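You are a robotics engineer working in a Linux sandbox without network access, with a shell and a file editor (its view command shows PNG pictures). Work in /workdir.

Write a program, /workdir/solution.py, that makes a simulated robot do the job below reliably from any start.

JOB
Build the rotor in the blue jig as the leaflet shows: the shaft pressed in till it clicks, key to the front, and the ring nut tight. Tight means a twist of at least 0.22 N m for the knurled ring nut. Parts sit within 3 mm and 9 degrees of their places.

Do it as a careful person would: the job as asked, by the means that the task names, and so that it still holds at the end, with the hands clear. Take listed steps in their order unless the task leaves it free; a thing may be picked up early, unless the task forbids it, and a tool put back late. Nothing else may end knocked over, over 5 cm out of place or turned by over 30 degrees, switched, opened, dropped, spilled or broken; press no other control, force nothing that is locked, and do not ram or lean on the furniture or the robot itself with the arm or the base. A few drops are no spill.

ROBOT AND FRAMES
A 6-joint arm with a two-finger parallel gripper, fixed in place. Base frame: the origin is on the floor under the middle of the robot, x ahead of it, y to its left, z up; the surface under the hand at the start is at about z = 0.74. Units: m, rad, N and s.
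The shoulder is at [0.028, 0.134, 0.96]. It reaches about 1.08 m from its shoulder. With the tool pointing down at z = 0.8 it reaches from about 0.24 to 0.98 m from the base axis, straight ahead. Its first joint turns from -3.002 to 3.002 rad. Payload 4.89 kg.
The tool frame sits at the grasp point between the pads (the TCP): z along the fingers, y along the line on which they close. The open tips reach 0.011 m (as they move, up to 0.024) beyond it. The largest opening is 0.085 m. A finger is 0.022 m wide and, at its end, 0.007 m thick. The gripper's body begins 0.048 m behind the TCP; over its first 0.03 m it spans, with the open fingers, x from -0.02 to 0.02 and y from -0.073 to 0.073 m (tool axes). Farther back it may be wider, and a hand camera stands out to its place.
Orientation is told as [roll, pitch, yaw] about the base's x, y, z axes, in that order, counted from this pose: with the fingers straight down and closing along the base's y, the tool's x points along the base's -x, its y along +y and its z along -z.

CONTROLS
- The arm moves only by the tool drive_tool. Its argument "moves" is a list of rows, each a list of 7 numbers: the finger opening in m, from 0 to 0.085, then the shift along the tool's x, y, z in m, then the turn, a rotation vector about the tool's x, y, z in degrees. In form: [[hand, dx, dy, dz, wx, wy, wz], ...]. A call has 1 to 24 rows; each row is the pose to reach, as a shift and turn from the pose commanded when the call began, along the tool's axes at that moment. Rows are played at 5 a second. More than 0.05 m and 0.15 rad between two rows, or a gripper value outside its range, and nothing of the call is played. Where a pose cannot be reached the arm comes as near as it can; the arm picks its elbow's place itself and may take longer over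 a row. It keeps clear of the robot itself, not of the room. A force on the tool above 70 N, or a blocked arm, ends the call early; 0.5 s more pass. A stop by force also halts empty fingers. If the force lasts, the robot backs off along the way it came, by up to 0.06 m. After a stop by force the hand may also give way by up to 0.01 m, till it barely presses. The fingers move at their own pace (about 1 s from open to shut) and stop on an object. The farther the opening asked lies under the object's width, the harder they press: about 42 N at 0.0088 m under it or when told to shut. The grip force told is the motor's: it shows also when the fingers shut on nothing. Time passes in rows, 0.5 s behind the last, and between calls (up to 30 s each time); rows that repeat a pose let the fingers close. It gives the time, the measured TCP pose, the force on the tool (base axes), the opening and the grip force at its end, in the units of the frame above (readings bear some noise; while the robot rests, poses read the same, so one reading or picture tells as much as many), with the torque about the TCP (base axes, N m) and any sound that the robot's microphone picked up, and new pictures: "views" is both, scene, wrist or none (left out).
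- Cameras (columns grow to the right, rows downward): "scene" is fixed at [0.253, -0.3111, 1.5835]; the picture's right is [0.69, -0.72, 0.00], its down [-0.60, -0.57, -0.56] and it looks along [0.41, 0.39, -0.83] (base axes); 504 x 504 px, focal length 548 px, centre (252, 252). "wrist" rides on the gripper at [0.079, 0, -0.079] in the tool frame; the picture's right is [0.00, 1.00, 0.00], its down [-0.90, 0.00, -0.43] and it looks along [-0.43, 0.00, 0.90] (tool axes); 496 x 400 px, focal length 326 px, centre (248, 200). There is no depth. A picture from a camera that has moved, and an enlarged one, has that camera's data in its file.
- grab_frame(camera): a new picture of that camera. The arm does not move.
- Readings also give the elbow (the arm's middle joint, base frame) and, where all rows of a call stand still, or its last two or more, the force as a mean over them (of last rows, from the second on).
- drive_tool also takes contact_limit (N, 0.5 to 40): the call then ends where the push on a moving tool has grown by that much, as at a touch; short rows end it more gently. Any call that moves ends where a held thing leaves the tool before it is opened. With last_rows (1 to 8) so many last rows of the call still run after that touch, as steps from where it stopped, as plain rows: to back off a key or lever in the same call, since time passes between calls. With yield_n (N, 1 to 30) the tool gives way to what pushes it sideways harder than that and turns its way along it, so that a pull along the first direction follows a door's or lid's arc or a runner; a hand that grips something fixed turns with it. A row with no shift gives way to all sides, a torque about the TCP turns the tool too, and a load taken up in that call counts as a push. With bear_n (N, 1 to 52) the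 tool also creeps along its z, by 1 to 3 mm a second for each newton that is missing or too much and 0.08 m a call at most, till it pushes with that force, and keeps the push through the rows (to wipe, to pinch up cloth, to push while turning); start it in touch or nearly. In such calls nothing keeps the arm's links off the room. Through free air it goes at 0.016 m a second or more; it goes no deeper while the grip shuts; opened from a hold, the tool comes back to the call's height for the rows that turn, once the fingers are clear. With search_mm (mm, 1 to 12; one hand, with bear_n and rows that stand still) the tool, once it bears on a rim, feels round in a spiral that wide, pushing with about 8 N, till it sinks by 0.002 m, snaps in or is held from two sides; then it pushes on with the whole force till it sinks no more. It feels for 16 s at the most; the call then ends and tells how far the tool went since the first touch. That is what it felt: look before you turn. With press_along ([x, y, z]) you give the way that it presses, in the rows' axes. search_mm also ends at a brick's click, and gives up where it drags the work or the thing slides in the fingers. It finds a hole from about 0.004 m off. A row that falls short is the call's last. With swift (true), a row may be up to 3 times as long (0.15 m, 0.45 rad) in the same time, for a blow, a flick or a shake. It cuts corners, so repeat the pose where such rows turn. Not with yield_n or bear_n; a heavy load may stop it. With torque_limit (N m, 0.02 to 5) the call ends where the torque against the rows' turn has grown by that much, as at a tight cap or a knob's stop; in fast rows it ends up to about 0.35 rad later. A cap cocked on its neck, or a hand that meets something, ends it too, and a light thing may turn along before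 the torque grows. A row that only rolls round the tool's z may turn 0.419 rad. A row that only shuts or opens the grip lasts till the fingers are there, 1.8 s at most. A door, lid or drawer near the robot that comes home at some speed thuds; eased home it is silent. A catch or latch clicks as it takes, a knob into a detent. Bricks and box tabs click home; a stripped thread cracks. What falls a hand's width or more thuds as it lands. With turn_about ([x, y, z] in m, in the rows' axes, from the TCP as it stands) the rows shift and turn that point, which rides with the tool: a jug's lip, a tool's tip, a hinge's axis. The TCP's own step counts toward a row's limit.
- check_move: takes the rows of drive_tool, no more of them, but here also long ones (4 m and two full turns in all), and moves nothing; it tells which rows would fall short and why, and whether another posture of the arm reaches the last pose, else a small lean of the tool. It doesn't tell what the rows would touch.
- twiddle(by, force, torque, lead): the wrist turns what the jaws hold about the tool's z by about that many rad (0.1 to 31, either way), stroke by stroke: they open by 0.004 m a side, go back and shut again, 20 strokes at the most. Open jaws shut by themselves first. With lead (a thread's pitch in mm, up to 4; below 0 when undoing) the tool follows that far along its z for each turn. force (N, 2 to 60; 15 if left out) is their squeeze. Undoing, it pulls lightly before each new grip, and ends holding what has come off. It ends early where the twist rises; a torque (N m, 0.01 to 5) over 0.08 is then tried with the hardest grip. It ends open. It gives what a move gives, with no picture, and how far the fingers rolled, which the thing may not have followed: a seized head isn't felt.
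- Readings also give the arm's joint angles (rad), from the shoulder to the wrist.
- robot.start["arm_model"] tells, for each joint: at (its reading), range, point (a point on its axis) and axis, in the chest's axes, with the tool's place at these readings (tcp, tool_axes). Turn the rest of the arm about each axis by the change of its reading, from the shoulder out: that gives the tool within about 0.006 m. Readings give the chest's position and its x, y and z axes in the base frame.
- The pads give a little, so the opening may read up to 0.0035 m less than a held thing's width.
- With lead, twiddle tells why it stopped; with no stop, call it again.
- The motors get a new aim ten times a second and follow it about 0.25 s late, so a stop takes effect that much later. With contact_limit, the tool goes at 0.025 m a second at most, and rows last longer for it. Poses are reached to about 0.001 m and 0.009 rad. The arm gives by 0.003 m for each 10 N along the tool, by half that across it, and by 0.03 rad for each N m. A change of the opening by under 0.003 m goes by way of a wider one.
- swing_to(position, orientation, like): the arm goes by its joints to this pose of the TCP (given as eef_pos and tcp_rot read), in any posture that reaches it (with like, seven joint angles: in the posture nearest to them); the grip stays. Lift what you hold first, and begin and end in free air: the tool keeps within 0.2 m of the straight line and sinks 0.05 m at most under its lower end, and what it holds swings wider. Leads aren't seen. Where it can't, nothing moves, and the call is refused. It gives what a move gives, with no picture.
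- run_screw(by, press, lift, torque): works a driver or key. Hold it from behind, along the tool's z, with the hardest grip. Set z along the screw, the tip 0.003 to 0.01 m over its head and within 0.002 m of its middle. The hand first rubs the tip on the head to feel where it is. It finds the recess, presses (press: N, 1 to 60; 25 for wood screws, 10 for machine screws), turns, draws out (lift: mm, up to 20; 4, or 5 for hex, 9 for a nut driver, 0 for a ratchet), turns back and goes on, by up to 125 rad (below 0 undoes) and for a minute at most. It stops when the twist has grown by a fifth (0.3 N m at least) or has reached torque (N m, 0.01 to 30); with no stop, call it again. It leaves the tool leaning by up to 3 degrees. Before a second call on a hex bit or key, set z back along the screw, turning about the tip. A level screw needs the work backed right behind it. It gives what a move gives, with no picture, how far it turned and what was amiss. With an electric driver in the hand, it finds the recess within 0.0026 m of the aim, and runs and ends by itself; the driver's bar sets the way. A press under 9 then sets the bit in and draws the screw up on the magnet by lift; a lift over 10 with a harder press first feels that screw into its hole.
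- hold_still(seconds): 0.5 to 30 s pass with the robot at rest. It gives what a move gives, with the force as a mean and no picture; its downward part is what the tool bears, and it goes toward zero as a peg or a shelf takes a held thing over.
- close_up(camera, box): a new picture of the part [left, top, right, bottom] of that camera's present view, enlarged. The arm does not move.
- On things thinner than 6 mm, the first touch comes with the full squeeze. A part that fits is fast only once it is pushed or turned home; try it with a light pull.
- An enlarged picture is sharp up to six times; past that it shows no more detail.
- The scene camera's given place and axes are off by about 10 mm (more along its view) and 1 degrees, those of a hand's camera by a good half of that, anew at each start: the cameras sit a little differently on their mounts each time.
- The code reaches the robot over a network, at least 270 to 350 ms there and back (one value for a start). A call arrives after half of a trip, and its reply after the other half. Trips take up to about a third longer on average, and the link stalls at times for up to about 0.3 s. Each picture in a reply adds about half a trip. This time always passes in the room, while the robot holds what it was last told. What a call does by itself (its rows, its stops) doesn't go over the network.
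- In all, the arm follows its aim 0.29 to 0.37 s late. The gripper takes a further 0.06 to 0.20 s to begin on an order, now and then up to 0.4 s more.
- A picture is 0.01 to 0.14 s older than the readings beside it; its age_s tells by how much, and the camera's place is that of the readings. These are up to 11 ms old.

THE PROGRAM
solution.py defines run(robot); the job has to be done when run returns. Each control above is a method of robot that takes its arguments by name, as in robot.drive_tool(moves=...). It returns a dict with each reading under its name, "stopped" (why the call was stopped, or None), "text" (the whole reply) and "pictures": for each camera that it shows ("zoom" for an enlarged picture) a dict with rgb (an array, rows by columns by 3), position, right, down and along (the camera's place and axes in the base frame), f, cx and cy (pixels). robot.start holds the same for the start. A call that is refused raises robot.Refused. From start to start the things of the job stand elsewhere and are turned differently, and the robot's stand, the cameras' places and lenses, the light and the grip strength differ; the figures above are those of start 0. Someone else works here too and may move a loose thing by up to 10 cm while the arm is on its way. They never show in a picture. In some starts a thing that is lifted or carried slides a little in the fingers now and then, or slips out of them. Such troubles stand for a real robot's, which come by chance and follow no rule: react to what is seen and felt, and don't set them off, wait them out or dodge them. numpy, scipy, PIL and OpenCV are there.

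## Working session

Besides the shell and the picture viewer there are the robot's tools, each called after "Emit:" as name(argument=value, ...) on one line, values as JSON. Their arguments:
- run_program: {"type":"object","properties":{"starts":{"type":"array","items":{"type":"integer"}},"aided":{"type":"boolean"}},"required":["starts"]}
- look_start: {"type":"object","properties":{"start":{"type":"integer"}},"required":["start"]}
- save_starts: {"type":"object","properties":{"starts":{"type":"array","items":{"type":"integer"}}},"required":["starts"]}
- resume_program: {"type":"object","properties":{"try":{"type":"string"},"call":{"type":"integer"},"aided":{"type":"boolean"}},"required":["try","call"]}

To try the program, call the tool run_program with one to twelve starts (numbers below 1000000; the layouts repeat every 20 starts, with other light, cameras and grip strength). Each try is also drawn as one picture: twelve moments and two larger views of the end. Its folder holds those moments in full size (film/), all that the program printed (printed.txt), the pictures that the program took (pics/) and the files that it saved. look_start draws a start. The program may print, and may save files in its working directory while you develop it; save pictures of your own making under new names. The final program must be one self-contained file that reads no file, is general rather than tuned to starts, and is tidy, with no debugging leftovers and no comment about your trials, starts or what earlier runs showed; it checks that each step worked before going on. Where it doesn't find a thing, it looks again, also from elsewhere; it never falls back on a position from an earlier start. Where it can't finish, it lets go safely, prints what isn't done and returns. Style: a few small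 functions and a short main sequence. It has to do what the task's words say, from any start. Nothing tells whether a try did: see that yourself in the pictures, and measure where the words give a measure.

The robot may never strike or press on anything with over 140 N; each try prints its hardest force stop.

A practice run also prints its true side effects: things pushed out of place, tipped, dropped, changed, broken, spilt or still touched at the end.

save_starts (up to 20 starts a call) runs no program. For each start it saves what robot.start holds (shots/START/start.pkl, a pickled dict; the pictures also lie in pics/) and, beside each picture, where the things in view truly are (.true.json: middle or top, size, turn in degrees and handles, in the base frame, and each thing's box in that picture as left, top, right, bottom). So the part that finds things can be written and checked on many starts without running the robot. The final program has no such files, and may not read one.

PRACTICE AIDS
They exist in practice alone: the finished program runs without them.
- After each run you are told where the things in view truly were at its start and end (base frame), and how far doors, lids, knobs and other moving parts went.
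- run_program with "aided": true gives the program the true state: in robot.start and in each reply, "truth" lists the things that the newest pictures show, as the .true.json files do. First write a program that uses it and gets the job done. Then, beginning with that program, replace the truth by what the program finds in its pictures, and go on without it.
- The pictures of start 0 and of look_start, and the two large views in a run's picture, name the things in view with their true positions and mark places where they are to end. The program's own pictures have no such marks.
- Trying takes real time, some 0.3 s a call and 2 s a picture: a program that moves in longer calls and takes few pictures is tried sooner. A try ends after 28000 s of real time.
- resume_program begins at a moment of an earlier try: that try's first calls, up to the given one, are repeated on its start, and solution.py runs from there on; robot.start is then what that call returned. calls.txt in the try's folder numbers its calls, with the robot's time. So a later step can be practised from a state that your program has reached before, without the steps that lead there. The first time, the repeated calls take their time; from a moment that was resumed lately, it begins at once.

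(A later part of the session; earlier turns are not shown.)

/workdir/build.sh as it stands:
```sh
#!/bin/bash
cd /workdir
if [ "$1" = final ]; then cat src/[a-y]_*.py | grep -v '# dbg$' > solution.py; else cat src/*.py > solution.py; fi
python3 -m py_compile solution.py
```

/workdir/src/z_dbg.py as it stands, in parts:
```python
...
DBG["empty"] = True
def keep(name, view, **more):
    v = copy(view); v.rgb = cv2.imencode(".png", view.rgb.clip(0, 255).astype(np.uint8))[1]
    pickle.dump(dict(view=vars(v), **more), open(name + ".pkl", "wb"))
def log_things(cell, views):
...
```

Emit:
run_program(starts=[5,6,7,8], aided=true)

```text
start 5: the program crashed; ended at 16 s after 8 calls; force stops 0; side effects: none; picture: runs/009_start5/film.png
truly, at the start (base frame, m): end ring middle [0.49, -0.066, 0.744], turned -75.0 degrees; lamination pack middle [0.741, -0.067, 0.749], turned -88.0 degrees; lamination pack middle [0.601, 0.187, 0.749], turned 12.0 degrees; end ring middle [0.539, -0.266, 0.744], turned 152.0 degrees; magnet block middle [0.69, -0.257, 0.761], turned -90.0 degrees; magnet block middle [0.69, -0.302, 0.761], turned -90.0 degrees; magnet block middle [0.69, -0.347, 0.761], turned -90.0 degrees; magnet block middle [0.69, -0.392, 0.761], turned -90.0 degrees; ball bearing middle [0.762, -0.377, 0.744], turned -118.0 degrees; rotor shaft middle [0.71, 0.06, 0.803], turned -50.0 degrees; knurled ring nut middle [0.634, -0.248, 0.746], turned 87.0 degrees
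truly, at the end (base frame, m): end ring middle [0.49, -0.066, 0.744], turned -75.0 degrees; lamination pack middle [0.741, -0.067, 0.749], turned -88.0 degrees; lamination pack middle [0.601, 0.187, 0.749], turned 12.0 degrees; end ring middle [0.539, -0.266, 0.744], turned 152.0 degrees; magnet block middle [0.69, -0.257, 0.761], turned -90.0 degrees; magnet block middle [0.69, -0.302, 0.761], turned -90.0 degrees; rotor shaft middle [0.71, 0.06, 0.803], turned -50.0 degrees; knurled ring nut middle [0.634, -0.248, 0.746], turned 87.0 degrees; leaflet middle [0.935, 0.004, 0.873], turned -84.0 degrees
Traceback (most recent call last):
  File "solution.py", line 905, in run
    step(cell, *arguments)
    ~~~~^^^^^^^^^^^^^^^^^^
  File "solution.py", line 543, in calibrate
    log_fit(view, JIG, pose, share, "jig view")  # dbg
    ~~~~~~~^^^^^^^^^^^^^^^^^^^^^^^^^^^^^^^^^^^^
  File "solution.py", line 949, in log_fit
    if save: keep(f"fit{DBG['n']:03d}", view, pose=pose, share=share, name=name, line=text, edges=put(pose, part.edges(view.eye_in(pose))))
             ~~~~^^^^^^^^^^^^^^^^^^^^^^^^^^^^^^^^^^^^^^^^^^^^^^^^^^^^^^^^^^^^^^^^^^^^^^^^^^^^^^^^^^^^^^^^^^^^^^^^^^^^^^^^^^^^^^^^^^^^^^^^^^
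TypeError: keep() got multiple values for argument 'name'

start 6: the program crashed; ended at 16 s after 8 calls; force stops 0; side effects: none; picture: runs/009_start6/film.png
truly, at the start (base frame, m): end ring middle [0.585, 0.071, 0.744], turned -154.0 degrees; lamination pack middle [0.461, 0.159, 0.749], turned -4.0 degrees; lamination pack middle [0.631, 0.29, 0.749], turned 25.0 degrees; end ring middle [0.499, -0.028, 0.744], turned 87.0 degrees; magnet block middle [0.69, -0.208, 0.761], turned -90.0 degrees; magnet block middle [0.69, -0.253, 0.761], turned -90.0 degrees; magnet block middle [0.69, -0.298, 0.761], turned -90.0 degrees; magnet block middle [0.69, -0.343, 0.761], turned -90.0 degrees; ball bearing middle [0.572, -0.351, 0.744], turned -20.0 degrees; rotor shaft middle [0.71, 0.11, 0.803], turned -50.0 degrees; knurled ring nut middle [0.505, -0.16, 0.746], turned 24.0 degrees
truly, at the end (base frame, m): end ring middle [0.585, 0.071, 0.744], turned -154.0 degrees; lamination pack middle [0.461, 0.159, 0.749], turned -4.0 degrees; lamination pack middle [0.631, 0.29, 0.749], turned 25.0 degrees; end ring middle [0.499, -0.028, 0.744], turned 87.0 degrees; magnet block middle [0.69, -0.208, 0.761], turned -90.0 degrees; magnet block middle [0.69, -0.253, 0.761], turned -90.0 degrees; magnet block middle [0.69, -0.298, 0.761], turned -90.0 degrees; magnet block middle [0.69, -0.343, 0.761], turned -90.0 degrees; ball bearing middle [0.572, -0.351, 0.744], turned -20.0 degrees; rotor shaft middle [0.71, 0.11, 0.803], turned -50.0 degrees; knurled ring nut middle [0.505, -0.16, 0.746], turned 24.0 degrees; leaflet middle [0.851, -0.145, 0.873], turned -93.0 degrees
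Traceback (most recent call last):
  File "solution.py", line 905, in run
    step(cell, *arguments)
    ~~~~^^^^^^^^^^^^^^^^^^
  File "solution.py", line 543, in calibrate
    log_fit(view, JIG, pose, share, "jig view")  # dbg
    ~~~~~~~^^^^^^^^^^^^^^^^^^^^^^^^^^^^^^^^^^^^
  File "solution.py", line 949, in log_fit
    if save: keep(f"fit{DBG['n']:03d}", view, pose=pose, share=share, name=name, line=text, edges=put(pose, part.edges(view.eye_in(pose))))
             ~~~~^^^^^^^^^^^^^^^^^^^^^^^^^^^^^^^^^^^^^^^^^^^^^^^^^^^^^^^^^^^^^^^^^^^^^^^^^^^^^^^^^^^^^^^^^^^^^^^^^^^^^^^^^^^^^^^^^^^^^^^^^^
TypeError: keep() got multiple values for argument 'name'

start 7: the program crashed; ended at 16 s after 8 calls; force stops 0; side effects: none; picture: runs/009_start7/film.png
truly, at the start (base frame, m): end ring middle [0.65, 0.192, 0.744], turned -59.0 degrees; lamination pack middle [0.71, 0.354, 0.749], turned -134.0 degrees; lamination pack middle [0.801, -0.013, 0.749], turned 78.0 degrees; end ring middle [0.587, -0.113, 0.744], turned 156.0 degrees; magnet block middle [0.74, -0.157, 0.761], turned -90.0 degrees; magnet block middle [0.74, -0.202, 0.761], turned -90.0 degrees; magnet block middle [0.74, -0.247, 0.761], turned -90.0 degrees; magnet block middle [0.74, -0.292, 0.761], turned -90.0 degrees; ball bearing middle [0.512, -0.159, 0.744], turned 134.0 degrees; rotor shaft middle [0.76, 0.16, 0.803], turned -50.0 degrees; knurled ring nut middle [0.619, -0.276, 0.746], turned 52.0 degrees
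truly, at the end (base frame, m): end ring middle [0.65, 0.192, 0.744], turned -59.0 degrees; lamination pack middle [0.71, 0.354, 0.749], turned -134.0 degrees; lamination pack middle [0.801, -0.013, 0.749], turned 78.0 degrees; end ring middle [0.587, -0.113, 0.744], turned 156.0 degrees; magnet block middle [0.74, -0.157, 0.761], turned -90.0 degrees; magnet block middle [0.74, -0.202, 0.761], turned -90.0 degrees; magnet block middle [0.74, -0.292, 0.761], turned -90.0 degrees; ball bearing middle [0.512, -0.159, 0.744], turned 134.0 degrees; rotor shaft middle [0.76, 0.16, 0.803], turned -50.0 degrees; knurled ring nut middle [0.619, -0.276, 0.746], turned 52.0 degrees; leaflet middle [0.993, 0.045, 0.873], turned -86.0 degrees
Traceback (most recent call last):
  File "solution.py", line 905, in run
    step(cell, *arguments)
    ~~~~^^^^^^^^^^^^^^^^^^
  File "solution.py", line 543, in calibrate
    log_fit(view, JIG, pose, share, "jig view")  # dbg
    ~~~~~~~^^^^^^^^^^^^^^^^^^^^^^^^^^^^^^^^^^^^
  File "solution.py", line 949, in log_fit
    if save: keep(f"fit{DBG['n']:03d}", view, pose=pose, share=share, name=name, line=text, edges=put(pose, part.edges(view.eye_in(pose))))
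             ~~~~^^^^^^^^^^^^^^^^^^^^^^^^^^^^^^^^^^^^^^^^^^^^^^^^^^^^^^^^^^^^^^^^^^^^^^^^^^^^^^^^^^^^^^^^^^^^^^^^^^^^^^^^^^^^^^^^^^^^^^^^^^
TypeError: keep() got multiple values for argument 'name'

start 8: the program crashed; ended at 15 s after 8 calls; force stops 0; side effects: none; picture: runs/009_start8/film.png
truly, at the start (base frame, m): end ring middle [0.521, 0.301, 0.744], turned -98.0 degrees; lamination pack middle [0.411, 0.025, 0.749], turned -5.0 degrees; lamination pack middle [0.687, 0.419, 0.749], turned 140.0 degrees; end ring middle [0.543, -0.051, 0.744], turned -19.0 degrees; magnet block middle [0.64, -0.058, 0.761], turned -90.0 degrees; magnet block middle [0.64, -0.103, 0.761], turned -90.0 degrees; magnet block middle [0.64, -0.148, 0.761], turned -90.0 degrees; magnet block middle [0.64, -0.193, 0.761], turned -90.0 degrees; ball bearing middle [0.744, -0.17, 0.744], turned 4.0 degrees; rotor shaft middle [0.66, 0.26, 0.803], turned -50.0 degrees; knurled ring nut middle [0.411, -0.046, 0.746], turned 61.0 degrees
truly, at the end (base frame, m): end ring middle [0.521, 0.301, 0.744], turned -98.0 degrees; lamination pack middle [0.411, 0.025, 0.749], turned -5.0 degrees; lamination pack middle [0.687, 0.419, 0.749], turned 140.0 degrees; end ring middle [0.543, -0.051, 0.744], turned -19.0 degrees; magnet block middle [0.64, -0.058, 0.761], turned -90.0 degrees; magnet block middle [0.64, -0.103, 0.761], turned -90.0 degrees; magnet block middle [0.64, -0.193, 0.761], turned -90.0 degrees; ball bearing middle [0.744, -0.17, 0.744], turned 4.0 degrees; rotor shaft middle [0.66, 0.26, 0.803], turned -50.0 degrees; knurled ring nut middle [0.411, -0.046, 0.746], turned 61.0 degrees; leaflet middle [0.857, 0.133, 0.873], turned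 -103.0 degrees
Traceback (most recent call last):
  File "solution.py", line 905, in run
    step(cell, *arguments)
    ~~~~^^^^^^^^^^^^^^^^^^
  File "solution.py", line 543, in calibrate
    log_fit(view, JIG, pose, share, "jig view")  # dbg
    ~~~~~~~^^^^^^^^^^^^^^^^^^^^^^^^^^^^^^^^^^^^
  File "solution.py", line 949, in log_fit
    if save: keep(f"fit{DBG['n']:03d}", view, pose=pose, share=share, name=name, line=text, edges=put(pose, part.edges(view.eye_in(pose))))
             ~~~~^^^^^^^^^^^^^^^^^^^^^^^^^^^^^^^^^^^^^^^^^^^^^^^^^^^^^^^^^^^^^^^^^^^^^^^^^^^^^^^^^^^^^^^^^^^^^^^^^^^^^^^^^^^^^^^^^^^^^^^^^^
TypeError: keep() got multiple values for argument 'name'
```

```bash
cd /workdir; sed -i 's/^def keep(name, view, \*\*more):/def keep(path, view, **more):/; s/open(name + ".pkl", "wb")/open(path + ".pkl", "wb")/' src/z_dbg.py; ./build.sh; python3 -m pyflakes solution.py 2>&1 | head; nproc; free -g | head -2; df -h /workdir | tail -1
```

```text
python3.13: No module named pyflakes
2
               total        used        free      shared  buff/cache   available
Mem:               3           0           3           0           0           3
/dev/vda        252G  1.5G   80G   2% /
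```

Emit:
run_program(starts=[5,6,7,8], aided=true)

```text
start 5: the program ran to its end; ended at 546 s after 189 calls; force stops 0; side effects: none; picture: runs/010_start5/film.png
truly, at the start (base frame, m): end ring middle [0.49, -0.066, 0.744], turned -75.0 degrees; lamination pack middle [0.741, -0.067, 0.749], turned -88.0 degrees; lamination pack middle [0.601, 0.187, 0.749], turned 12.0 degrees; end ring middle [0.539, -0.266, 0.744], turned 152.0 degrees; magnet block middle [0.69, -0.257, 0.761], turned -90.0 degrees; magnet block middle [0.69, -0.302, 0.761], turned -90.0 degrees; magnet block middle [0.69, -0.347, 0.761], turned -90.0 degrees; magnet block middle [0.69, -0.392, 0.761], turned -90.0 degrees; ball bearing middle [0.762, -0.377, 0.744], turned -118.0 degrees; rotor shaft middle [0.71, 0.06, 0.803], turned -50.0 degrees; knurled ring nut middle [0.634, -0.248, 0.746], turned 87.0 degrees
truly, at the end (base frame, m): end ring middle [0.63, -0.11, 0.788], turned -89.0 degrees; lamination pack middle [0.63, -0.11, 0.801], turned -92.0 degrees; lamination pack middle [0.63, -0.11, 0.819], turned -92.0 degrees; end ring middle [0.63, -0.11, 0.832], turned -90.0 degrees; ball bearing middle [0.63, -0.11, 0.853], turned -119.0 degrees; rotor shaft middle [0.63, -0.11, 0.814], turned -90.0 degrees; knurled ring nut middle [0.63, -0.11, 0.843], turned 70.0 degrees; leaflet middle [0.935, 0.004, 0.873], turned -84.0 degrees
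The rotor is built.

start 6: the program ran to its end; ended at 622 s after 218 calls; force stops 0; side effects: none; picture: runs/010_start6/film.png
truly, at the start (base frame, m): end ring middle [0.585, 0.071, 0.744], turned -154.0 degrees; lamination pack middle [0.461, 0.159, 0.749], turned -4.0 degrees; lamination pack middle [0.631, 0.29, 0.749], turned 25.0 degrees; end ring middle [0.499, -0.028, 0.744], turned 87.0 degrees; magnet block middle [0.69, -0.208, 0.761], turned -90.0 degrees; magnet block middle [0.69, -0.253, 0.761], turned -90.0 degrees; magnet block middle [0.69, -0.298, 0.761], turned -90.0 degrees; magnet block middle [0.69, -0.343, 0.761], turned -90.0 degrees; ball bearing middle [0.572, -0.351, 0.744], turned -20.0 degrees; rotor shaft middle [0.71, 0.11, 0.803], turned -50.0 degrees; knurled ring nut middle [0.505, -0.16, 0.746], turned 24.0 degrees
truly, at the end (base frame, m): end ring middle [0.63, -0.06, 0.832], turned -90.0 degrees; lamination pack middle [0.63, -0.06, 0.801], turned -91.0 degrees; lamination pack middle [0.63, -0.06, 0.819], turned -90.0 degrees; end ring middle [0.63, -0.06, 0.788], turned -93.0 degrees; ball bearing middle [0.63, -0.06, 0.853], turned -19.0 degrees; rotor shaft middle [0.63, -0.06, 0.814], turned -90.0 degrees; knurled ring nut middle [0.63, -0.06, 0.843], turned 8.0 degrees; leaflet middle [0.851, -0.145, 0.873], turned -93.0 degrees
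The rotor is built.

start 7: the program ran to its end; ended at 718 s after 213 calls; force stops 0; side effects: none; picture: runs/010_start7/film.png
truly, at the start (base frame, m): end ring middle [0.65, 0.192, 0.744], turned -59.0 degrees; lamination pack middle [0.71, 0.354, 0.749], turned -134.0 degrees; lamination pack middle [0.801, -0.013, 0.749], turned 78.0 degrees; end ring middle [0.587, -0.113, 0.744], turned 156.0 degrees; magnet block middle [0.74, -0.157, 0.761], turned -90.0 degrees; magnet block middle [0.74, -0.202, 0.761], turned -90.0 degrees; magnet block middle [0.74, -0.247, 0.761], turned -90.0 degrees; magnet block middle [0.74, -0.292, 0.761], turned -90.0 degrees; ball bearing middle [0.512, -0.159, 0.744], turned 134.0 degrees; rotor shaft middle [0.76, 0.16, 0.803], turned -50.0 degrees; knurled ring nut middle [0.619, -0.276, 0.746], turned 52.0 degrees
truly, at the end (base frame, m): end ring middle [0.68, -0.01, 0.832], turned -91.0 degrees; lamination pack middle [0.68, -0.01, 0.819], turned -92.0 degrees; lamination pack middle [0.68, -0.01, 0.801], turned -92.0 degrees; end ring middle [0.68, -0.01, 0.788], turned -93.0 degrees; ball bearing middle [0.512, -0.159, 0.744], turned 134.0 degrees; rotor shaft middle [0.68, -0.01, 0.814], turned -91.0 degrees; knurled ring nut middle [0.68, -0.01, 0.843], turned -121.0 degrees; leaflet middle [0.993, 0.045, 0.873], turned -86.0 degrees
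Stopped: the ring nut did not come tight. Not done: ring nut, ball bearing.

start 8: the program ran to its end; ended at 575 s after 269 calls; force stops 1, the hardest at 70 N; side effects: none; picture: runs/010_start8/film.png
truly, at the start (base frame, m): end ring middle [0.521, 0.301, 0.744], turned -98.0 degrees; lamination pack middle [0.411, 0.025, 0.749], turned -5.0 degrees; lamination pack middle [0.687, 0.419, 0.749], turned 140.0 degrees; end ring middle [0.543, -0.051, 0.744], turned -19.0 degrees; magnet block middle [0.64, -0.058, 0.761], turned -90.0 degrees; magnet block middle [0.64, -0.103, 0.761], turned -90.0 degrees; magnet block middle [0.64, -0.148, 0.761], turned -90.0 degrees; magnet block middle [0.64, -0.193, 0.761], turned -90.0 degrees; ball bearing middle [0.744, -0.17, 0.744], turned 4.0 degrees; rotor shaft middle [0.66, 0.26, 0.803], turned -50.0 degrees; knurled ring nut middle [0.411, -0.046, 0.746], turned 61.0 degrees
truly, at the end (base frame, m): end ring middle [0.521, 0.301, 0.744], turned -98.0 degrees; lamination pack middle [0.58, 0.09, 0.801], turned -89.0 degrees; lamination pack middle [0.58, 0.09, 0.819], turned -89.0 degrees; end ring middle [0.58, 0.09, 0.788], turned -89.0 degrees; magnet block middle [0.596, -0.06, 0.742], turned 33.0 degrees; magnet block middle [0.595, 0.075, 0.81], turned -44.0 degrees; magnet block middle [0.595, 0.105, 0.81], turned -134.0 degrees; magnet block middle [0.646, 0.068, 0.742], turned -8.0 degrees; ball bearing middle [0.744, -0.17, 0.744], turned 4.0 degrees; rotor shaft middle [0.58, 0.09, 0.814], turned -90.0 degrees; knurled ring nut middle [0.411, -0.046, 0.746], turned 61.0 degrees; leaflet middle [0.857, 0.133, 0.873], turned -103.0 degrees
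Stopped: no magnet was found. Not done: magnet 3, magnet 4, upper end ring, ring nut, ball bearing.
```

```bash
cd /workdir; for s in 5 6 7 8; do echo "=== $s"; grep -E "^(mount|camera|short|at mouth|searched|proof|SLIPPED|fit.* (held|seated|slot))|heard|left the" runs/010_start$s/log.txt | cut -c1-260 > /tmp/l$s.txt; wc -l /tmp/l$s.txt; done; cat /tmp/l5.txt
```

```text
=== 5
60 /tmp/l5.txt
=== 6
64 /tmp/l6.txt
=== 7
65 /tmp/l7.txt
=== 8
55 /tmp/l8.txt
mount [ 0.18 -1.19  6.31 -2.55 -0.91 -8.6 ] jig [629.9, -110.8, 777.9, 0.0, -0.0, -179.8] rms 0.36
camera [-76.9, 0.1, 79.1, 154.6, 0.1, 90.0] bias [ 0.27 -0.68 -0.  ] res 0.16
fit011 held shaft [1.2, -0.2, -2.4, 0.2, -0.4, -179.9] was [-0.3, 0.0, -2.5, 0.0, -0.1, 179.9]: [630.6, -112.2, 893.9, -0.2, -0.8, -179.5] share 0.93 TRUE [630.0, -111.0, 839.0] top 895 yaw -90.0 tilt 0
at mouth [-0.35  0.27  0.07  4.4 ]
   t=67.0 [629.3, -110.4, 871.1, 0.0, -0.6, -0.2] F[3.5, -0.7, 1.7] M[0.02, -0.04, -0.03] w=9.8 g=36.1  {'heard': 'snap'}
short by -0.3 [-0.79  0.13 26.18  5.4 ]
fit012 seated shaft [0.3, 0.1, 1.0, 0.0, -0.0, -0.0]: [629.6, -110.9, 870.0, 0.0, -0.0, -179.9] share 0.91 TRUE [630.0, -110.0, 814.0] top 869 yaw -90.0 tilt 0
fit015 held end ring [0.3, -0.3, -13.1, 0.0, 0.0, -175.0] was [0.4, 0.0, -13.3, 0.0, 0.2, -174.8]: [629.7, -112.5, 881.8, -0.0, -0.1, 179.9] share 0.91 TRUE [630.0, -111.0, 878.0] top 882 yaw -90.0 tilt 0
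at mouth [ 0.01 -0.35 -1.2   4.83]
short by -0.7 [ 0.01 -0.15 70.8   4.83]
fit016 seated end ring [0.2, -0.2, 0.9, -0.0, 0.0, 0.8]: [629.7, -110.6, 792.8, 0.0, -0.0, -179.1] share 0.95 TRUE [630.0, -110.0, 788.0] top 792 yaw -89.0 tilt 0
fit019 held lamination pack [-1.0, -0.3, -7.3, -0.2, 0.1, -137.7] was [-0.6, 0.0, -7.4, -0.0, 0.2, -137.7]: [628.8, -111.1, 892.4, 0.2, -0.2, -179.7] share 0.96 TRUE [629.0, -110.0, 883.0] top 892 yaw -90.0 tilt 0
at mouth [ 0.05 -0.26  0.08  6.53]
short by -1.7 [ 0.25 -0.36 75.98  6.53]
fit020 seated lamination pack [0.4, -0.1, 0.4, -0.0, -0.0, -1.3]: [629.5, -110.7, 810.3, 0.0, -0.0, 178.8] share 0.98 TRUE [630.0, -110.0, 801.0] top 810 yaw -91.0 tilt 0
fit023 held lamination pack [-0.7, -0.3, -7.2, -0.1, 0.1, -127.7] was [-0.7, 0.0, -7.2, -0.0, 0.3, -127.5]: [630.4, -112.4, 894.2, 0.4, -0.1, -179.6] share 0.97 TRUE [631.0, -112.0, 885.0] top 894 yaw -90.0 tilt 0
at mouth [-0.04 -0.39  0.67  5.37]
short by 0.4 [ 0.07 -0.42 64.67  5.37]
fit024 seated lamination pack [0.2, 0.4, 0.5, -0.0, -0.0, -0.3]: [629.8, -111.2, 828.4, 0.0, -0.0, 179.9] share 0.96 TRUE [630.0, -110.0, 819.0] top 828 yaw -90.0 tilt 0
fit025 slot rim [-0.2, -0.3, 0.0, -0.0, -0.0, -0.1]: [644.9, -96.4, 827.9, -0.0, -0.0, 44.7] share 1.00
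fit025 slot magnet [-1.1, 0.7, 0.0, -0.0, -0.0, 0.0]: [643.5, -96.2, 827.9, -0.0, -0.0, 44.9] share 0.53 TRUE [690.0, -257.0, 761.0] top 779 yaw -90.0 tilt 0
fit028 held magnet [-0.7, -0.3, -9.9, 0.1, -0.3, 0.0] was [-0.7, 0.0, -10.1, 0.1, -0.1, 0.0]: [645.8, -95.9, 911.2, 0.4, 0.0, 45.0] share 1.00 TRUE [646.0, -95.0, 894.0] top 911 yaw -135.0 tilt 0
at mouth [ 0.33 -0.05  1.46  5.76]
short by -2.0 [-0.03  0.46 21.96  4.76]
fit029 slot rim [-0.3, -0.1, 0.0, -0.0, -0.0, -0.0]: [644.7, -96.3, 827.9, -0.0, -0.0, 44.8] share 1.00
fit029 slot magnet [-1.1, 0.9, 0.0, -0.0, -0.0, -0.0]: [643.3, -96.1, 827.9, -0.0, -0.0, 44.8] share 0.62 TRUE [645.0, -95.0, 810.0] top 827 yaw -137.0 tilt 0
fit030 slot rim [0.1, -0.3, 0.0, 0.0, -0.0, 0.1]: [644.6, -125.9, 827.9, 0.0, -0.0, -45.1] share 1.00
fit030 slot magnet [-0.7, -1.4, 0.0, 0.0, -0.0, -0.2]: [643.3, -126.1, 827.9, 0.0, -0.0, -45.3] share 0.62 TRUE [645.0, -95.0, 810.0] top 827 yaw -137.0 tilt 0
fit033 held magnet [1.0, -0.3, -10.5, 0.0, -0.1, 179.8] was [1.0, 0.0, -10.2, -0.0, 0.0, 179.8]: [643.2, -126.5, 908.5, -0.1, 0.1, 134.8] share 1.00 TRUE [643.0, -125.0, 891.0] top 909 yaw -45.0 tilt 0
at mouth [-0.09 -0.36  0.15 -0.03]
short by -0.9 [-0.09 -0.76 20.95 -0.03]
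fit034 slot rim [-0.0, 0.1, 0.0, 0.0, -0.0, 0.5]: [644.8, -125.5, 827.9, 0.0, -0.0, -44.6] share 1.00
fit034 slot magnet [-0.9, -0.9, 0.0, 0.0, -0.0, 0.4]: [643.5, -125.7, 827.9, 0.0, -0.0, -44.8] share 0.62 TRUE [645.0, -124.0, 810.0] top 827 yaw -46.0 tilt 0
fit035 slot rim [0.0, 0.1, 0.0, -0.0, 0.0, 0.4]: [615.0, -96.0, 827.9, -0.0, 0.0, 135.3] share 1.00
fit035 slot magnet [1.2, 1.2, 0.0, -0.0, 0.0, 0.3]: [613.5, -95.9, 827.9, -0.0, 0.0, 135.1] share 0.50 TRUE [645.0, -95.0, 810.0] top 827 yaw -136.0 tilt 0
fit038 held magnet [0.9, -0.3, -12.3, 0.0, -0.2, -180.0] was [0.9, 0.0, -11.3, 0.0, 0.2, -180.0]: [615.6, -96.0, 909.4, 0.1, -0.1, 134.7] share 1.00 TRUE [615.0, -95.0, 893.0] top 910 yaw -45.0 tilt 0
at mouth [-0.07 -0.29  1.37  2.25]
short by -0.5 [-1.07  0.01 20.47  3.25]
fit039 slot rim [-0.4, -0.2, 0.0, -0.0, 0.0, -0.1]: [615.6, -96.1, 827.9, -0.0, 0.0, 134.7] share 1.00
fit039 slot magnet [0.7, 0.8, 0.0, -0.0, 0.0, -0.2]: [614.0, -96.0, 827.9, -0.0, 0.0, 134.7] share 0.50 TRUE [615.0, -95.0, 810.0] top 827 yaw -47.0 tilt 0
fit040 slot rim [-0.2, 0.4, 0.0, 0.0, 0.0, -0.1]: [615.4, -125.7, 827.9, 0.0, 0.0, -135.3] share 1.00
fit040 slot magnet [1.0, -0.7, 0.0, 0.0, 0.0, -0.1]: [613.9, -125.8, 827.9, 0.0, 0.0, -135.2] share 0.59 TRUE [615.0, -95.0, 810.0] top 827 yaw -47.0 tilt 0
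fit043 held magnet [-0.7, -0.2, -9.0, 0.0, -0.5, -0.0] was [-0.7, 0.0, -9.3, 0.0, -0.2, -0.0]: [616.5, -125.4, 911.0, 0.4, -0.1, 44.9] share 1.00 TRUE [616.0, -124.0, 894.0] top 911 yaw -135.0 tilt 1
at mouth [-0.11  0.16  2.03  0.45]
short by -0.2 [ 0.87 -0.61 20.23 -0.55]
fit044 slot rim [0.1, -0.8, 0.0, 0.0, 0.0, -1.3]: [614.4, -125.1, 827.9, 0.0, 0.0, -136.5] share 1.00
fit044 slot magnet [1.3, -0.1, 0.0, 0.0, 0.0, -1.3]: [614.1, -126.4, 827.9, 0.0, 0.0, -136.5] share 0.62 TRUE [615.0, -124.0, 810.0] top 827 yaw -136.0 tilt 0
fit047 held end ring [-1.2, -0.3, -12.7, 0.2, -0.3, 123.0] was [-0.5, 0.0, -12.9, 0.1, -0.2, 122.8]: [630.0, -110.9, 883.7, -0.1, -0.2, -179.5] share 0.92 TRUE [630.0, -110.0, 879.0] top 884 yaw -90.0 tilt 0
at mouth [-0.19 -0.11 -0.24  1.72]
short by 0.3 [ 0.02  0.38 46.76  1.72]
fit048 seated end ring [0.9, 0.1, 1.4, 0.0, -0.0, -0.4]: [629.1, -110.9, 837.3, 0.0, -0.0, 179.7] share 0.84 TRUE [630.0, -110.0, 832.0] top 836 yaw -90.0 tilt 0
fit051 held ring nut [-0.6, -0.3, -13.1, 0.0, -0.5, 0.0] was [-2.2, 0.0, -11.5, -0.1, -0.1, 0.0]: [630.0, -112.2, 886.1, 0.1, -0.3, 0.0] share 0.78 TRUE [629.0, -111.0, 882.0] top 888 yaw 86.0 tilt 0
at mouth [-0.2  -0.16  1.03  0.01]
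short by 9.0 [-0.65  0.04 30.13  0.01]
proof t: 511.3 | eef_pos: [0.6301, -0.1098, 0.8651] | tcp_rot: [0.002, 0.002, -0.003] | force: [0.1, -0.9, 0.3] | moment: [-0.03, -0.01, -0.11] | grip_width: 0.034 | grasp_force: 36.3 | joint angles: [-0.424, 0.387, 0.0, 1.862, 2.246, 1.571, -0.419] | elbow: [
fit052 seated ring nut [-0.3, -0.3, -1.1, 0.0, 0.0, -0.0]: [630.3, -110.5, 847.8, 0.0, -0.0, -179.8] share 0.78 TRUE [630.0, -110.0, 843.0] top 849 yaw 70.0 tilt 0
fit055 held ball bearing [-0.1, -0.3, -16.6, 0.1, -0.4, 0.1] was [-0.5, 0.0, -15.9, -0.0, -0.1, 0.1]: [628.2, -111.9, 883.1, 0.2, -0.3, 0.4] share 0.99 TRUE [628.0, -111.0, 880.0] top 884 yaw -118.0 tilt 0
at mouth [ 0.13 -0.    0.62  2.98]
short by -0.3 [-0.56 -0.18 26.42  3.98]
fit056 seated ball bearing [0.2, 0.2, 0.2, -0.0, 0.0, -0.0]: [629.8, -111.0, 857.1, 0.0, -0.0, -179.8] share 1.00 TRUE [630.0, -110.0, 853.0] top 857 yaw -119.0 tilt 0
```

```bash
cd /workdir; for s in 5 6 7; do echo "=== $s"; awk '/held ring nut/{p=1} p' runs/010_start$s/log.txt | cut -c1-900 | grep -v "^blob" | head -34; done
```

```text
=== 5
fit051 held ring nut [-0.6, -0.3, -13.1, 0.0, -0.5, 0.0] was [-2.2, 0.0, -11.5, -0.1, -0.1, 0.0]: [630.0, -112.2, 886.1, 0.1, -0.3, 0.0] share 0.78 TRUE [629.0, -111.0, 882.0] top 888 yaw 86.0 tilt 0
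   t=329.9 [631.0, -110.3, 900.1, -0.1, 0.6, 0.0] F[-0.3, 0.0, -0.6] M[-0.02, 0.01, 0.0] w=33.9 g=35.8  
at mouth [-0.2  -0.16  1.03  0.01]
   t=333.3 [631.4, -110.5, 871.0, -0.1, 0.5, 0.0] F[0.4, 0.4, -0.1] M[-0.01, -0.01, 0.03] w=33.9 g=35.8 stopped in row 12: the force on the tool changed by as much as was asked; the commanded po 
short by 9.0 [-0.65  0.04 30.13  0.01]
   t=402.9 [629.8, -110.5, 867.4, -0.1, -0.7, 180.0] F[0.8, -0.4, -0.4] M[-0.03, -0.01, -0.01] w=50.7 g=0.1  {'fingers rolled': 18.85, 'strokes': 7}
   t=468.9 [630.6, -110.5, 864.8, -0.1, -0.2, 179.8] F[0.3, -0.7, 0.4] M[0.02, 0.0, 0.0] w=50.7 g=0.1  {'fingers rolled': 15.708, 'strokes': 6}
   t=506.1 [630.2, -110.3, 864.9, -0.3, 0.5, -29.1] F[0.5, 0.0, 0.6] M[0.01, -0.02, -0.01] w=50.7 g=0.1 the twist at the wrist rose to the torque asked for {'fingers rolled': 3.578, 'strokes': 4}
   t=507.9 [630.3, -110.2, 864.9, 0.1, 0.2, 0.3] F[0.6, 0.5, 0.8] M[0.0, -0.02, 0.0] w=50.7 g=0.0  
   t=509.7 [630.3, -110.5, 865.1, 0.1, 0.1, 0.2] F[0.3, -1.5, -0.3] M[0.0, 0.0, -0.04] w=33.6 g=36.2  
   t=511.3 [630.4, -110.5, 865.1, 0.1, 0.1, -0.2] F[0.1, -0.9, 0.3] M[-0.03, -0.01, -0.11] w=34.0 g=36.3 stopped in row 4: the torque grew by the amount asked; the commanded pose is now the measu 
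proof t: 511.3 | eef_pos: [0.6301, -0.1098, 0.8651] | tcp_rot: [0.002, 0.002, -0.003] | force: [0.1, -0.9, 0.3] | moment: [-0.03, -0.01, -0.11] | grip_width: 0.034 | grasp_force: 36.3 | joint angles: [-0.424, 0.387, 0.0, 1.862, 2.246, 1.571, -0.419] | elbow: [0.2076, -0.0595, 1.3533] | joints allow a turn about the tool's z of: [3.491, -2.618] | chest position: [0.0001, -0.0002, 0.96] | chest axes: [[1.0, 0.0, 0.0], [0.0, 1.0, 0.0], [0.0, 0.0, 1.0]] | stopped in row 4: the torque grew by the amount asked; the commanded pose is now the measured one
   t=512.9 [630.4, -110.5, 865.1, 0.1, 0.1, -0.2] F[-0.5, 0.1, -0.1] M[-0.02, -0.01, 0.01] w=45.5 g=0.1  
   t=515.0 [629.2, -110.3, 914.9, 0.1, 0.0, 0.3] F[0.4, 0.3, 0.9] M[0.0, -0.04, -0.01] w=45.5 g=0.1  
fit052 seated ring nut [-0.3, -0.3, -1.1, 0.0, 0.0, -0.0]: [630.3, -110.5, 847.8, 0.0, -0.0, -179.8] share 0.78 TRUE [630.0, -110.0, 843.0] top 849 yaw 70.0 tilt 0
   t=519.6 [764.0, -378.9, 914.8, -0.1, -0.1, -0.1] F[-0.4, -0.8, 0.3] M[0.01, -0.01, -0.02] w=84.8 g=0.0  
fit053 find ball bearing: [761.7, -378.5, 748.0, 0.0, -0.0, -0.0] share 1.00 TRUE [762.0, -377.0, 744.0] top 748 yaw -118.0 tilt 0
grip [761.7, -378.5, 765.1, 0.0, 0.0, 0.0] clearance 0.042
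   t=523.2 [760.3, -376.6, 785.4, 0.1, 0.2, -0.1] F[-0.3, -0.9, 0.8] M[-0.04, -0.01, 0.02] w=38.1 g=0.1  
fit054 near ball bearing: [761.5, -378.4, 748.0, -0.0, -0.0, -0.0] share 1.00 TRUE [762.0, -377.0, 744.0] top 748 yaw -118.0 tilt 0
   t=525.7 [762.0, -379.0, 763.9, 0.0, 0.1, -0.1] F[0.7, 1.0, -0.1] M[-0.01, -0.03, -0.03] w=38.1 g=0.0  
   t=527.5 [762.0, -379.0, 763.9, 0.0, 0.1, -0.1] F[0.1, 0.6, -0.4] M[0.01, 0.0, -0.01] w=26.1 g=35.7  
   t=531.3 [628.4, -111.3, 899.7, 0.2, 0.1, 0.3] F[-0.6, -0.1, 0.0] M[0.03, 0.0, -0.02] w=26.1 g=36.0  
fit055 held ball bearing [-0.1, -0.3, -16.6, 0.1, -0.4, 0.1] was [-0.5, 0.0, -15.9, -0.0, -0.1, 0.1]: [628.2, -111.9, 883.1, 0.2, -0.3, 0.4] share 0.99 TRUE [628.0, -111.0, 880.0] top 884 yaw -118.0 tilt 0
   t=533.4 [630.7, -111.2, 898.6, -0.1, 0.6, -0.2] F[0.5, 0.0, 0.0] M[-0.03, -0.01, 0.0] w=26.1 g=36.4  
   t=534.6 [630.1, -110.5, 899.0, -0.1, 0.6, -0.2] F[-0.9, -0.3, -0.3] M[-0.01, 0.01, -0.03] w=26.1 g=35.4  
at mouth [ 0.13 -0.    0.62  2.98]
   t=537.7 [630.7, -110.2, 873.2, -0.4, 0.4, -0.2] F[-0.2, 0.5, 1.0] M[0.02, -0.01, -0.01] w=26.1 g=35.5 stopped in row 10: the force on the tool changed by as much as was asked; the commanded po 
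short by -0.3 [-0.56 -0.18 26.42  3.98]
   t=539.5 [632.2, -110.8, 873.2, -0.4, 0.4, -0.2] F[0.8, -0.2, 0.3] M[0.01, -0.06, 0.02] w=37.8 g=0.0  
   t=541.5 [629.1, -110.2, 915.1, 0.1, 0.1, 0.2] F[-0.4, 0.1, -0.1] M[-0.01, -0.04, 0.02] w=37.8 g=0.0  
fit056 seated ball bearing [0.2, 0.2, 0.2, -0.0, 0.0, -0.0]: [629.8, -111.0, 857.1, 0.0, -0.0, -179.8] share 1.00 TRUE [630.0, -110.0, 853.0] top 857 yaw -119.0 tilt 0
   t=543.6 [627.6, -110.3, 1014.0, 0.1, 0.1, 0.2] F[-0.5, -0.6, 0.1] M[0.01, -0.02, 0.02] w=37.8 g=0.0  
   t=545.6 [630.3, -109.9, 1015.3, 0.1, 0.1, 0.2] F[0.6, 0.0, -0.3] M[-0.04, 0.01, -0.01] w=85.0 g=0.1  
=== 6
fit055 held ring nut [3.3, -0.0, -12.2, -0.1, -1.0, 0.0] was [1.7, 0.0, -10.4, -0.2, 0.0, 0.0]: [632.6, -61.3, 885.8, 0.0, -1.0, 0.0] share 0.77 TRUE [631.0, -61.0, 881.0] top 888 yaw 23.0 tilt 0
   t=392.9 [627.7, -60.1, 899.8, 0.0, 1.1, 0.0] F[0.3, 0.2, -1.0] M[0.0, 0.0, 0.02] w=33.6 g=43.3  
   t=394.2 [627.8, -60.1, 899.8, 0.0, 1.1, 0.0] F[0.1, 0.0, 0.7] M[0.01, 0.02, 0.02] w=33.6 g=43.7  
   t=395.5 [626.9, -61.0, 899.6, 0.0, 1.1, 0.0] F[-0.7, -1.3, -0.7] M[-0.01, 0.01, -0.01] w=33.6 g=44.0  
   t=396.7 [626.8, -61.0, 899.6, 0.0, 1.1, 0.0] F[-0.8, 0.3, -0.4] M[0.01, 0.0, 0.04] w=33.6 g=43.4  
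   t=397.9 [626.1, -59.9, 899.6, 0.0, 1.1, 0.0] F[-0.2, 0.0, 0.0] M[-0.02, -0.02, -0.02] w=33.6 g=43.9  
at mouth [ 1.22 -0.47  0.67 -0.04]
   t=401.3 [627.7, -60.2, 870.0, 0.0, 0.9, 0.0] F[1.0, -2.2, -0.5] M[0.0, -0.12, 0.02] w=33.6 g=43.5 stopped in row 13: the force on the tool changed by as much as was asked; the commanded po 
short by 8.8 [-0.46 -0.17 30.26 -0.04]
   t=470.0 [631.3, -60.5, 865.2, -1.0, -0.5, -169.7] F[0.2, 0.1, 0.2] M[0.01, 0.0, 0.0] w=50.6 g=0.0  {'fingers rolled': 18.675, 'strokes': 7}
   t=538.0 [631.2, -60.7, 862.0, -1.1, -0.7, -169.8] F[0.0, 0.4, -0.1] M[0.02, 0.04, -0.02] w=50.6 g=0.2  {'fingers rolled': 15.708, 'strokes': 6}
   t=575.1 [630.6, -60.8, 861.4, 0.6, 1.1, -27.0] F[0.6, 0.3, 0.2] M[0.02, 0.02, -0.01] w=50.6 g=0.1 the twist at the wrist rose to the torque asked for {'fingers rolled': 3.508, 'strokes': 4}
   t=576.9 [630.3, -60.8, 861.5, -0.1, 0.2, -0.2] F[0.5, 0.2, 0.0] M[0.01, -0.02, 0.01] w=50.6 g=0.1  
   t=579.0 [630.2, -60.6, 861.6, 0.1, -0.1, -0.3] F[-0.4, 2.2, 0.1] M[-0.08, 0.03, -0.01] w=33.7 g=44.0  
   t=580.7 [630.2, -60.5, 861.6, 0.0, -0.1, -0.7] F[-1.3, 0.0, -0.3] M[0.0, 0.01, 0.01] w=33.7 g=43.8 stopped in row 4: the torque grew by the amount asked; the commanded pose is now the measu 
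proof t: 580.7 | eef_pos: [0.6296, -0.0601, 0.8616] | tcp_rot: [0.0, -0.002, -0.012] | force: [-1.3, 0.0, -0.3] | moment: [0.0, 0.01, 0.01] | grip_width: 0.0337 | grasp_force: 43.8 | joint angles: [-0.342, 0.377, 0.0, 1.892, 2.269, 1.571, -0.33] | elbow: [0.2097, -0.0456, 1.3513] | joints allow a turn about the tool's z of: [3.316, -2.618] | chest position: [0.0001, 0.0, 0.9599] | chest axes: [[1.0, 0.0, 0.0], [0.0, 1.0, 0.0], [0.0, 0.0, 1.0]] | stopped in row 4: the torque grew by the amount asked; the commanded pose is now the measured one
   t=582.5 [630.3, -60.5, 861.6, 0.0, -0.1, -0.7] F[0.4, -0.5, 0.5] M[0.03, 0.01, 0.01] w=45.6 g=0.0  
   t=584.7 [631.0, -59.7, 914.3, 0.0, -0.2, -0.1] F[0.6, 0.2, -0.4] M[0.0, 0.01, 0.04] w=45.6 g=0.0  
fit056 seated ring nut [-0.1, -0.1, -0.9, 0.0, 0.0, -0.0]: [630.4, -60.4, 848.0, 0.0, -0.0, -179.8] share 0.80 TRUE [630.0, -60.0, 843.0] top 849 yaw 8.0 tilt 0
   t=589.1 [573.6, -351.7, 916.8, -0.1, 0.1, 0.0] F[-0.2, -0.5, 0.6] M[-0.01, 0.01, 0.03] w=85.2 g=0.0  
fit057 find ball bearing: [571.8, -351.5, 748.0, -0.0, -0.0, -0.0] share 1.00 TRUE [572.0, -351.0, 744.0] top 748 yaw -20.0 tilt 0
grip [571.8, -351.5, 765.1, 0.0, 0.0, 0.0] clearance 0.090
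   t=593.1 [573.2, -350.1, 785.8, 0.0, 0.2, 0.0] F[0.7, 0.7, 0.0] M[0.01, 0.02, -0.01] w=38.5 g=0.1  
fit058 near ball bearing: [571.7, -351.3, 748.0, -0.0, 0.0, 0.0] share 1.00 TRUE [572.0, -351.0, 744.0] top 748 yaw -20.0 tilt 0
   t=595.8 [570.8, -351.6, 762.8, -0.1, 0.1, 0.0] F[0.2, 0.1, -0.1] M[0.01, -0.04, 0.02] w=38.5 g=0.0  
   t=597.8 [570.8, -351.5, 763.8, 0.0, 0.1, 0.0] F[0.1, 0.1, 4.0] M[0.02, -0.04, -0.02] w=26.0 g=43.8  
   t=601.6 [624.6, -59.0, 899.0, 0.0, 0.1, 0.0] F[-0.2, 0.0, -0.2] M[0.03, 0.03, 0.03] w=26.0 g=43.6  
fit059 held ball bearing [1.1, 0.0, -18.6, 0.1, -0.6, 0.0] was [1.0, 0.0, -15.8, -0.0, -0.1, 0.0]: [625.6, -59.2, 880.3, 0.0, -0.4, -0.0] share 1.00 TRUE [625.0, -59.0, 877.0] top 881 yaw -19.0 tilt 0
   t=603.9 [630.4, -61.5, 900.3, 0.1, 0.8, 0.0] F[0.2, -0.5, 0.2] M[0.0, 0.02, 0.01] w=26.0 g=43.6  
   t=605.2 [630.4, -60.2, 900.1, 0.1, 0.8, 0.0] F[-0.2, -0.7, -0.8] M[-0.01, 0.0, 0.01] w=26.0 g=44.1  
   t=606.6 [630.2, -61.3, 900.2, 0.1, 0.8, 0.0] F[-0.6, -0.4, -0.6] M[-0.01, -0.01, 0.02] w=26.0 g=44.0  
   t=607.9 [630.7, -60.2, 900.2, 0.1, 0.8, 0.0] F[1.0, 0.6, -0.4] M[-0.01, -0.01, -0.02] w=26.0 g=43.9  
   t=609.1 [629.1, -60.7, 900.7, 0.1, 0.8, 0.0] F[-0.1, 0.2, -0.3] M[-0.01, -0.01, 0.0] w=26.0 g=43.8  
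at mouth [ 0.44  0.2   0.85 -0.03]
=== 7
fit055 held ring nut [1.3, -0.1, -18.3, 0.1, -0.9, -0.1] was [-0.4, 0.0, -13.5, 0.2, 0.0, -0.1]: [681.5, -11.4, 881.4, -0.1, -0.9, -0.0] share 0.72 TRUE [680.0, -12.0, 877.0] top 883 yaw 53.0 tilt 0
fit056 held ring nut [1.3, -0.1, -18.4, 0.1, -0.9, -0.1] was [-0.4, 0.0, -13.5, 0.2, 0.0, -0.1]: [681.5, -11.4, 881.4, -0.1, -0.9, -0.0] share 0.72 TRUE [680.0, -12.0, 877.0] top 883 yaw 53.0 tilt 0
   t=394.5 [679.7, -9.3, 906.5, 0.1, 0.7, 0.1] F[0.0, -1.2, -1.4] M[0.0, -0.01, -0.01] w=33.4 g=27.0  
at mouth [-0.3  -0.06 -0.12 -1.95]
   t=398.2 [680.4, -9.3, 876.2, 0.0, 0.6, 0.0] F[0.2, 0.3, 0.8] M[-0.06, -0.05, -0.03] w=33.4 g=26.6 stopped in row 14: the force on the tool changed by as much as was asked; the commanded po 
short by 8.9 [-1.06  0.01 30.18  0.05]
   t=466.1 [680.9, -9.4, 871.5, -1.1, -0.3, -159.2] F[-0.7, 1.0, 0.0] M[0.04, -0.01, 0.0] w=51.1 g=0.0  {'fingers rolled': 18.5, 'strokes': 7}
   t=533.2 [680.9, -9.8, 869.4, -1.0, -0.3, -168.8] F[-1.0, -1.1, -0.4] M[0.03, 0.01, 0.02] w=51.1 g=0.0  {'fingers rolled': 15.882, 'strokes': 6}
   t=551.9 [681.5, -9.3, 874.9, 0.6, -0.1, 11.2] F[0.1, 0.6, 0.4] M[-0.01, 0.02, 0.03] w=9.5 g=26.5 the grip shut on nothing {'fingers rolled': 0.0, 'strokes': 0}
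   t=554.1 [681.4, -9.1, 874.1, -0.1, 0.0, 0.0] F[0.6, -0.4, -0.1] M[0.01, -0.02, 0.02] w=50.1 g=0.0  
   t=556.3 [681.3, -9.0, 874.4, -0.1, 0.0, 0.0] F[-1.4, 0.2, 1.1] M[-0.04, -0.02, 0.0] w=10.1 g=27.2  
   t=562.1 [681.4, -9.2, 874.4, 0.0, -0.1, -11.8] F[0.0, 0.3, -0.4] M[-0.03, 0.02, 0.09] w=9.6 g=27.3  
proof t: 562.1 | eef_pos: [0.681, -0.0097, 0.8744] | tcp_rot: [0.0, -0.002, -0.206] | force: [0.0, 0.3, -0.4] | moment: [-0.03, 0.02, 0.09] | grip_width: 0.0096 | grasp_force: 27.3 | joint angles: [-0.234, 0.452, 0.0, 1.733, 2.187, 1.571, -0.028] | elbow: [0.2405, -0.0353, 1.3426] | joints allow a turn about the tool's z of: [2.967, -2.967] | chest position: [-0.0, -0.0001, 0.96] | chest axes: [[1.0, 0.0, 0.0], [0.0, 1.0, 0.0], [0.0, 0.0, 1.0]]
   t=610.2 [680.2, -9.1, 874.4, -0.1, 0.1, -0.7] F[0.4, 0.3, -0.1] M[0.03, 0.0, 0.0] w=17.1 g=0.1 it turns too hard, or the strokes slip, at about 0.13 N m {'fingers rolled': 5.847, 'strokes': 7}
   t=612.1 [680.2, -9.1, 874.4, -0.1, 0.1, -0.2] F[-0.2, 0.5, 0.0] M[0.0, 0.01, 0.0] w=49.8 g=0.0  
   t=614.4 [680.2, -9.1, 874.4, -0.1, 0.1, -0.2] F[-0.3, 0.0, 0.0] M[0.01, -0.01, -0.01] w=9.9 g=27.2  
   t=620.2 [680.1, -9.1, 874.4, 0.1, -0.1, -11.5] F[3.1, 0.4, 0.3] M[0.0, -0.03, 0.07] w=9.5 g=26.7  
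proof t: 620.2 | eef_pos: [0.6797, -0.0096, 0.8744] | tcp_rot: [0.002, -0.002, -0.201] | force: [3.1, 0.4, 0.3] | moment: [0.0, -0.03, 0.07] | grip_width: 0.0095 | grasp_force: 26.7 | joint angles: [-0.234, 0.449, 0.0, 1.738, 2.19, 1.569, -0.033] | elbow: [0.2418, -0.0355, 1.3415] | joints allow a turn about the tool's z of: [2.967, -2.967] | chest position: [0.0001, -0.0001, 0.96] | chest axes: [[1.0, 0.0, -0.0001], [0.0, 1.0, 0.0], [0.0001, 0.0, 1.0]]
   t=667.6 [680.5, -9.1, 874.4, 0.0, -0.1, -1.1] F[-0.3, -0.3, -0.5] M[-0.03, 0.0, -0.05] w=17.3 g=0.0 it turns too hard, or the strokes slip, at about 0.13 N m {'fingers rolled': 5.847, 'strokes': 7}
   t=669.5 [680.5, -9.1, 874.4, 0.0, -0.1, 0.3] F[-0.2, 0.2, -0.4] M[-0.02, 0.01, -0.04] w=49.8 g=0.0  
   t=671.7 [680.5, -9.1, 874.4, 0.0, -0.1, 0.3] F[0.6, 0.5, 0.6] M[0.05, -0.01, 0.0] w=9.9 g=26.8  
   t=677.5 [680.6, -9.1, 874.4, -0.1, -0.1, -11.7] F[-0.1, -0.7, 0.8] M[0.0, 0.0, 0.07] w=9.6 g=26.2  
proof t: 677.5 | eef_pos: [0.6802, -0.0096, 0.8744] | tcp_rot: [-0.002, -0.002, -0.204] | force: [-0.1, -0.7, 0.8] | moment: [0.0, 0.0, 0.07] | grip_width: 0.0096 | grasp_force: 26.2 | joint angles: [-0.232, 0.45, 0.0, 1.737, 2.189, 1.573, -0.03] | elbow: [0.2412, -0.0365, 1.3434] | joints allow a turn about the tool's z of: [2.967, -2.967] | chest position: [-0.0, -0.0001, 0.96] | chest axes: [[1.0, 0.0, 0.0], [0.0, 1.0, 0.0], [0.0, 0.0, 1.0]]
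   t=704.2 [680.5, -9.1, 874.3, 0.0, -0.1, -0.4] F[0.6, 0.7, 0.6] M[0.02, 0.04, -0.01] w=17.2 g=0.1 it turns too hard, or the strokes slip, at about 0.15 N m {'fingers rolled': 2.705, 'strokes': 4}
   t=706.2 [680.5, -9.1, 874.3, 0.0, -0.1, -0.4] F[-0.4, 0.2, 0.2] M[0.04, 0.0, -0.02] w=50.3 g=0.0  
   t=708.4 [680.5, -9.1, 874.3, 0.0, -0.1, -0.1] F[0.4, 0.8, 0.6] M[0.01, 0.0, 0.01] w=10.0 g=26.9  
   t=714.2 [680.6, -9.1, 874.3, 0.0, -0.2, -11.9] F[-0.2, -0.2, 0.2] M[-0.01, 0.04, 0.11] w=9.8 g=26.5  
proof t: 714.2 | eef_pos: [0.6802, -0.0096, 0.8743] | tcp_rot: [0.0, -0.003, -0.208] | force: [-0.2, -0.2, 0.2] | moment: [-0.01, 0.04, 0.11] | grip_width: 0.0098 | grasp_force: 26.5 | joint angles: [-0.234, 0.45, 0.0, 1.737, 2.19, 1.571, -0.026] | elbow: [0.2412, -0.0365, 1.3434] | joints allow a turn about the tool's z of: [2.967, -2.967] | chest position: [-0.0, -0.0001, 0.96] | chest axes: [[1.0, 0.0, 0.0], [0.0, 1.0, 0.0], [0.0, 0.0, 1.0]]
   t=716.0 [679.3, -8.7, 1012.7, 0.0, -0.1, -12.0] F[-0.8, -0.2, -11.0] M[0.01, -0.01, 0.02] w=9.8 g=26.7  {'heard': 'pop'}
   t=718.0 [681.8, -9.6, 1016.1, -0.1, -0.4, -12.0] F[-1.0, 0.2, 0.3] M[0.02, 0.01, -0.01] w=85.2 g=0.1  {'heard': 'snap, thud'}
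```

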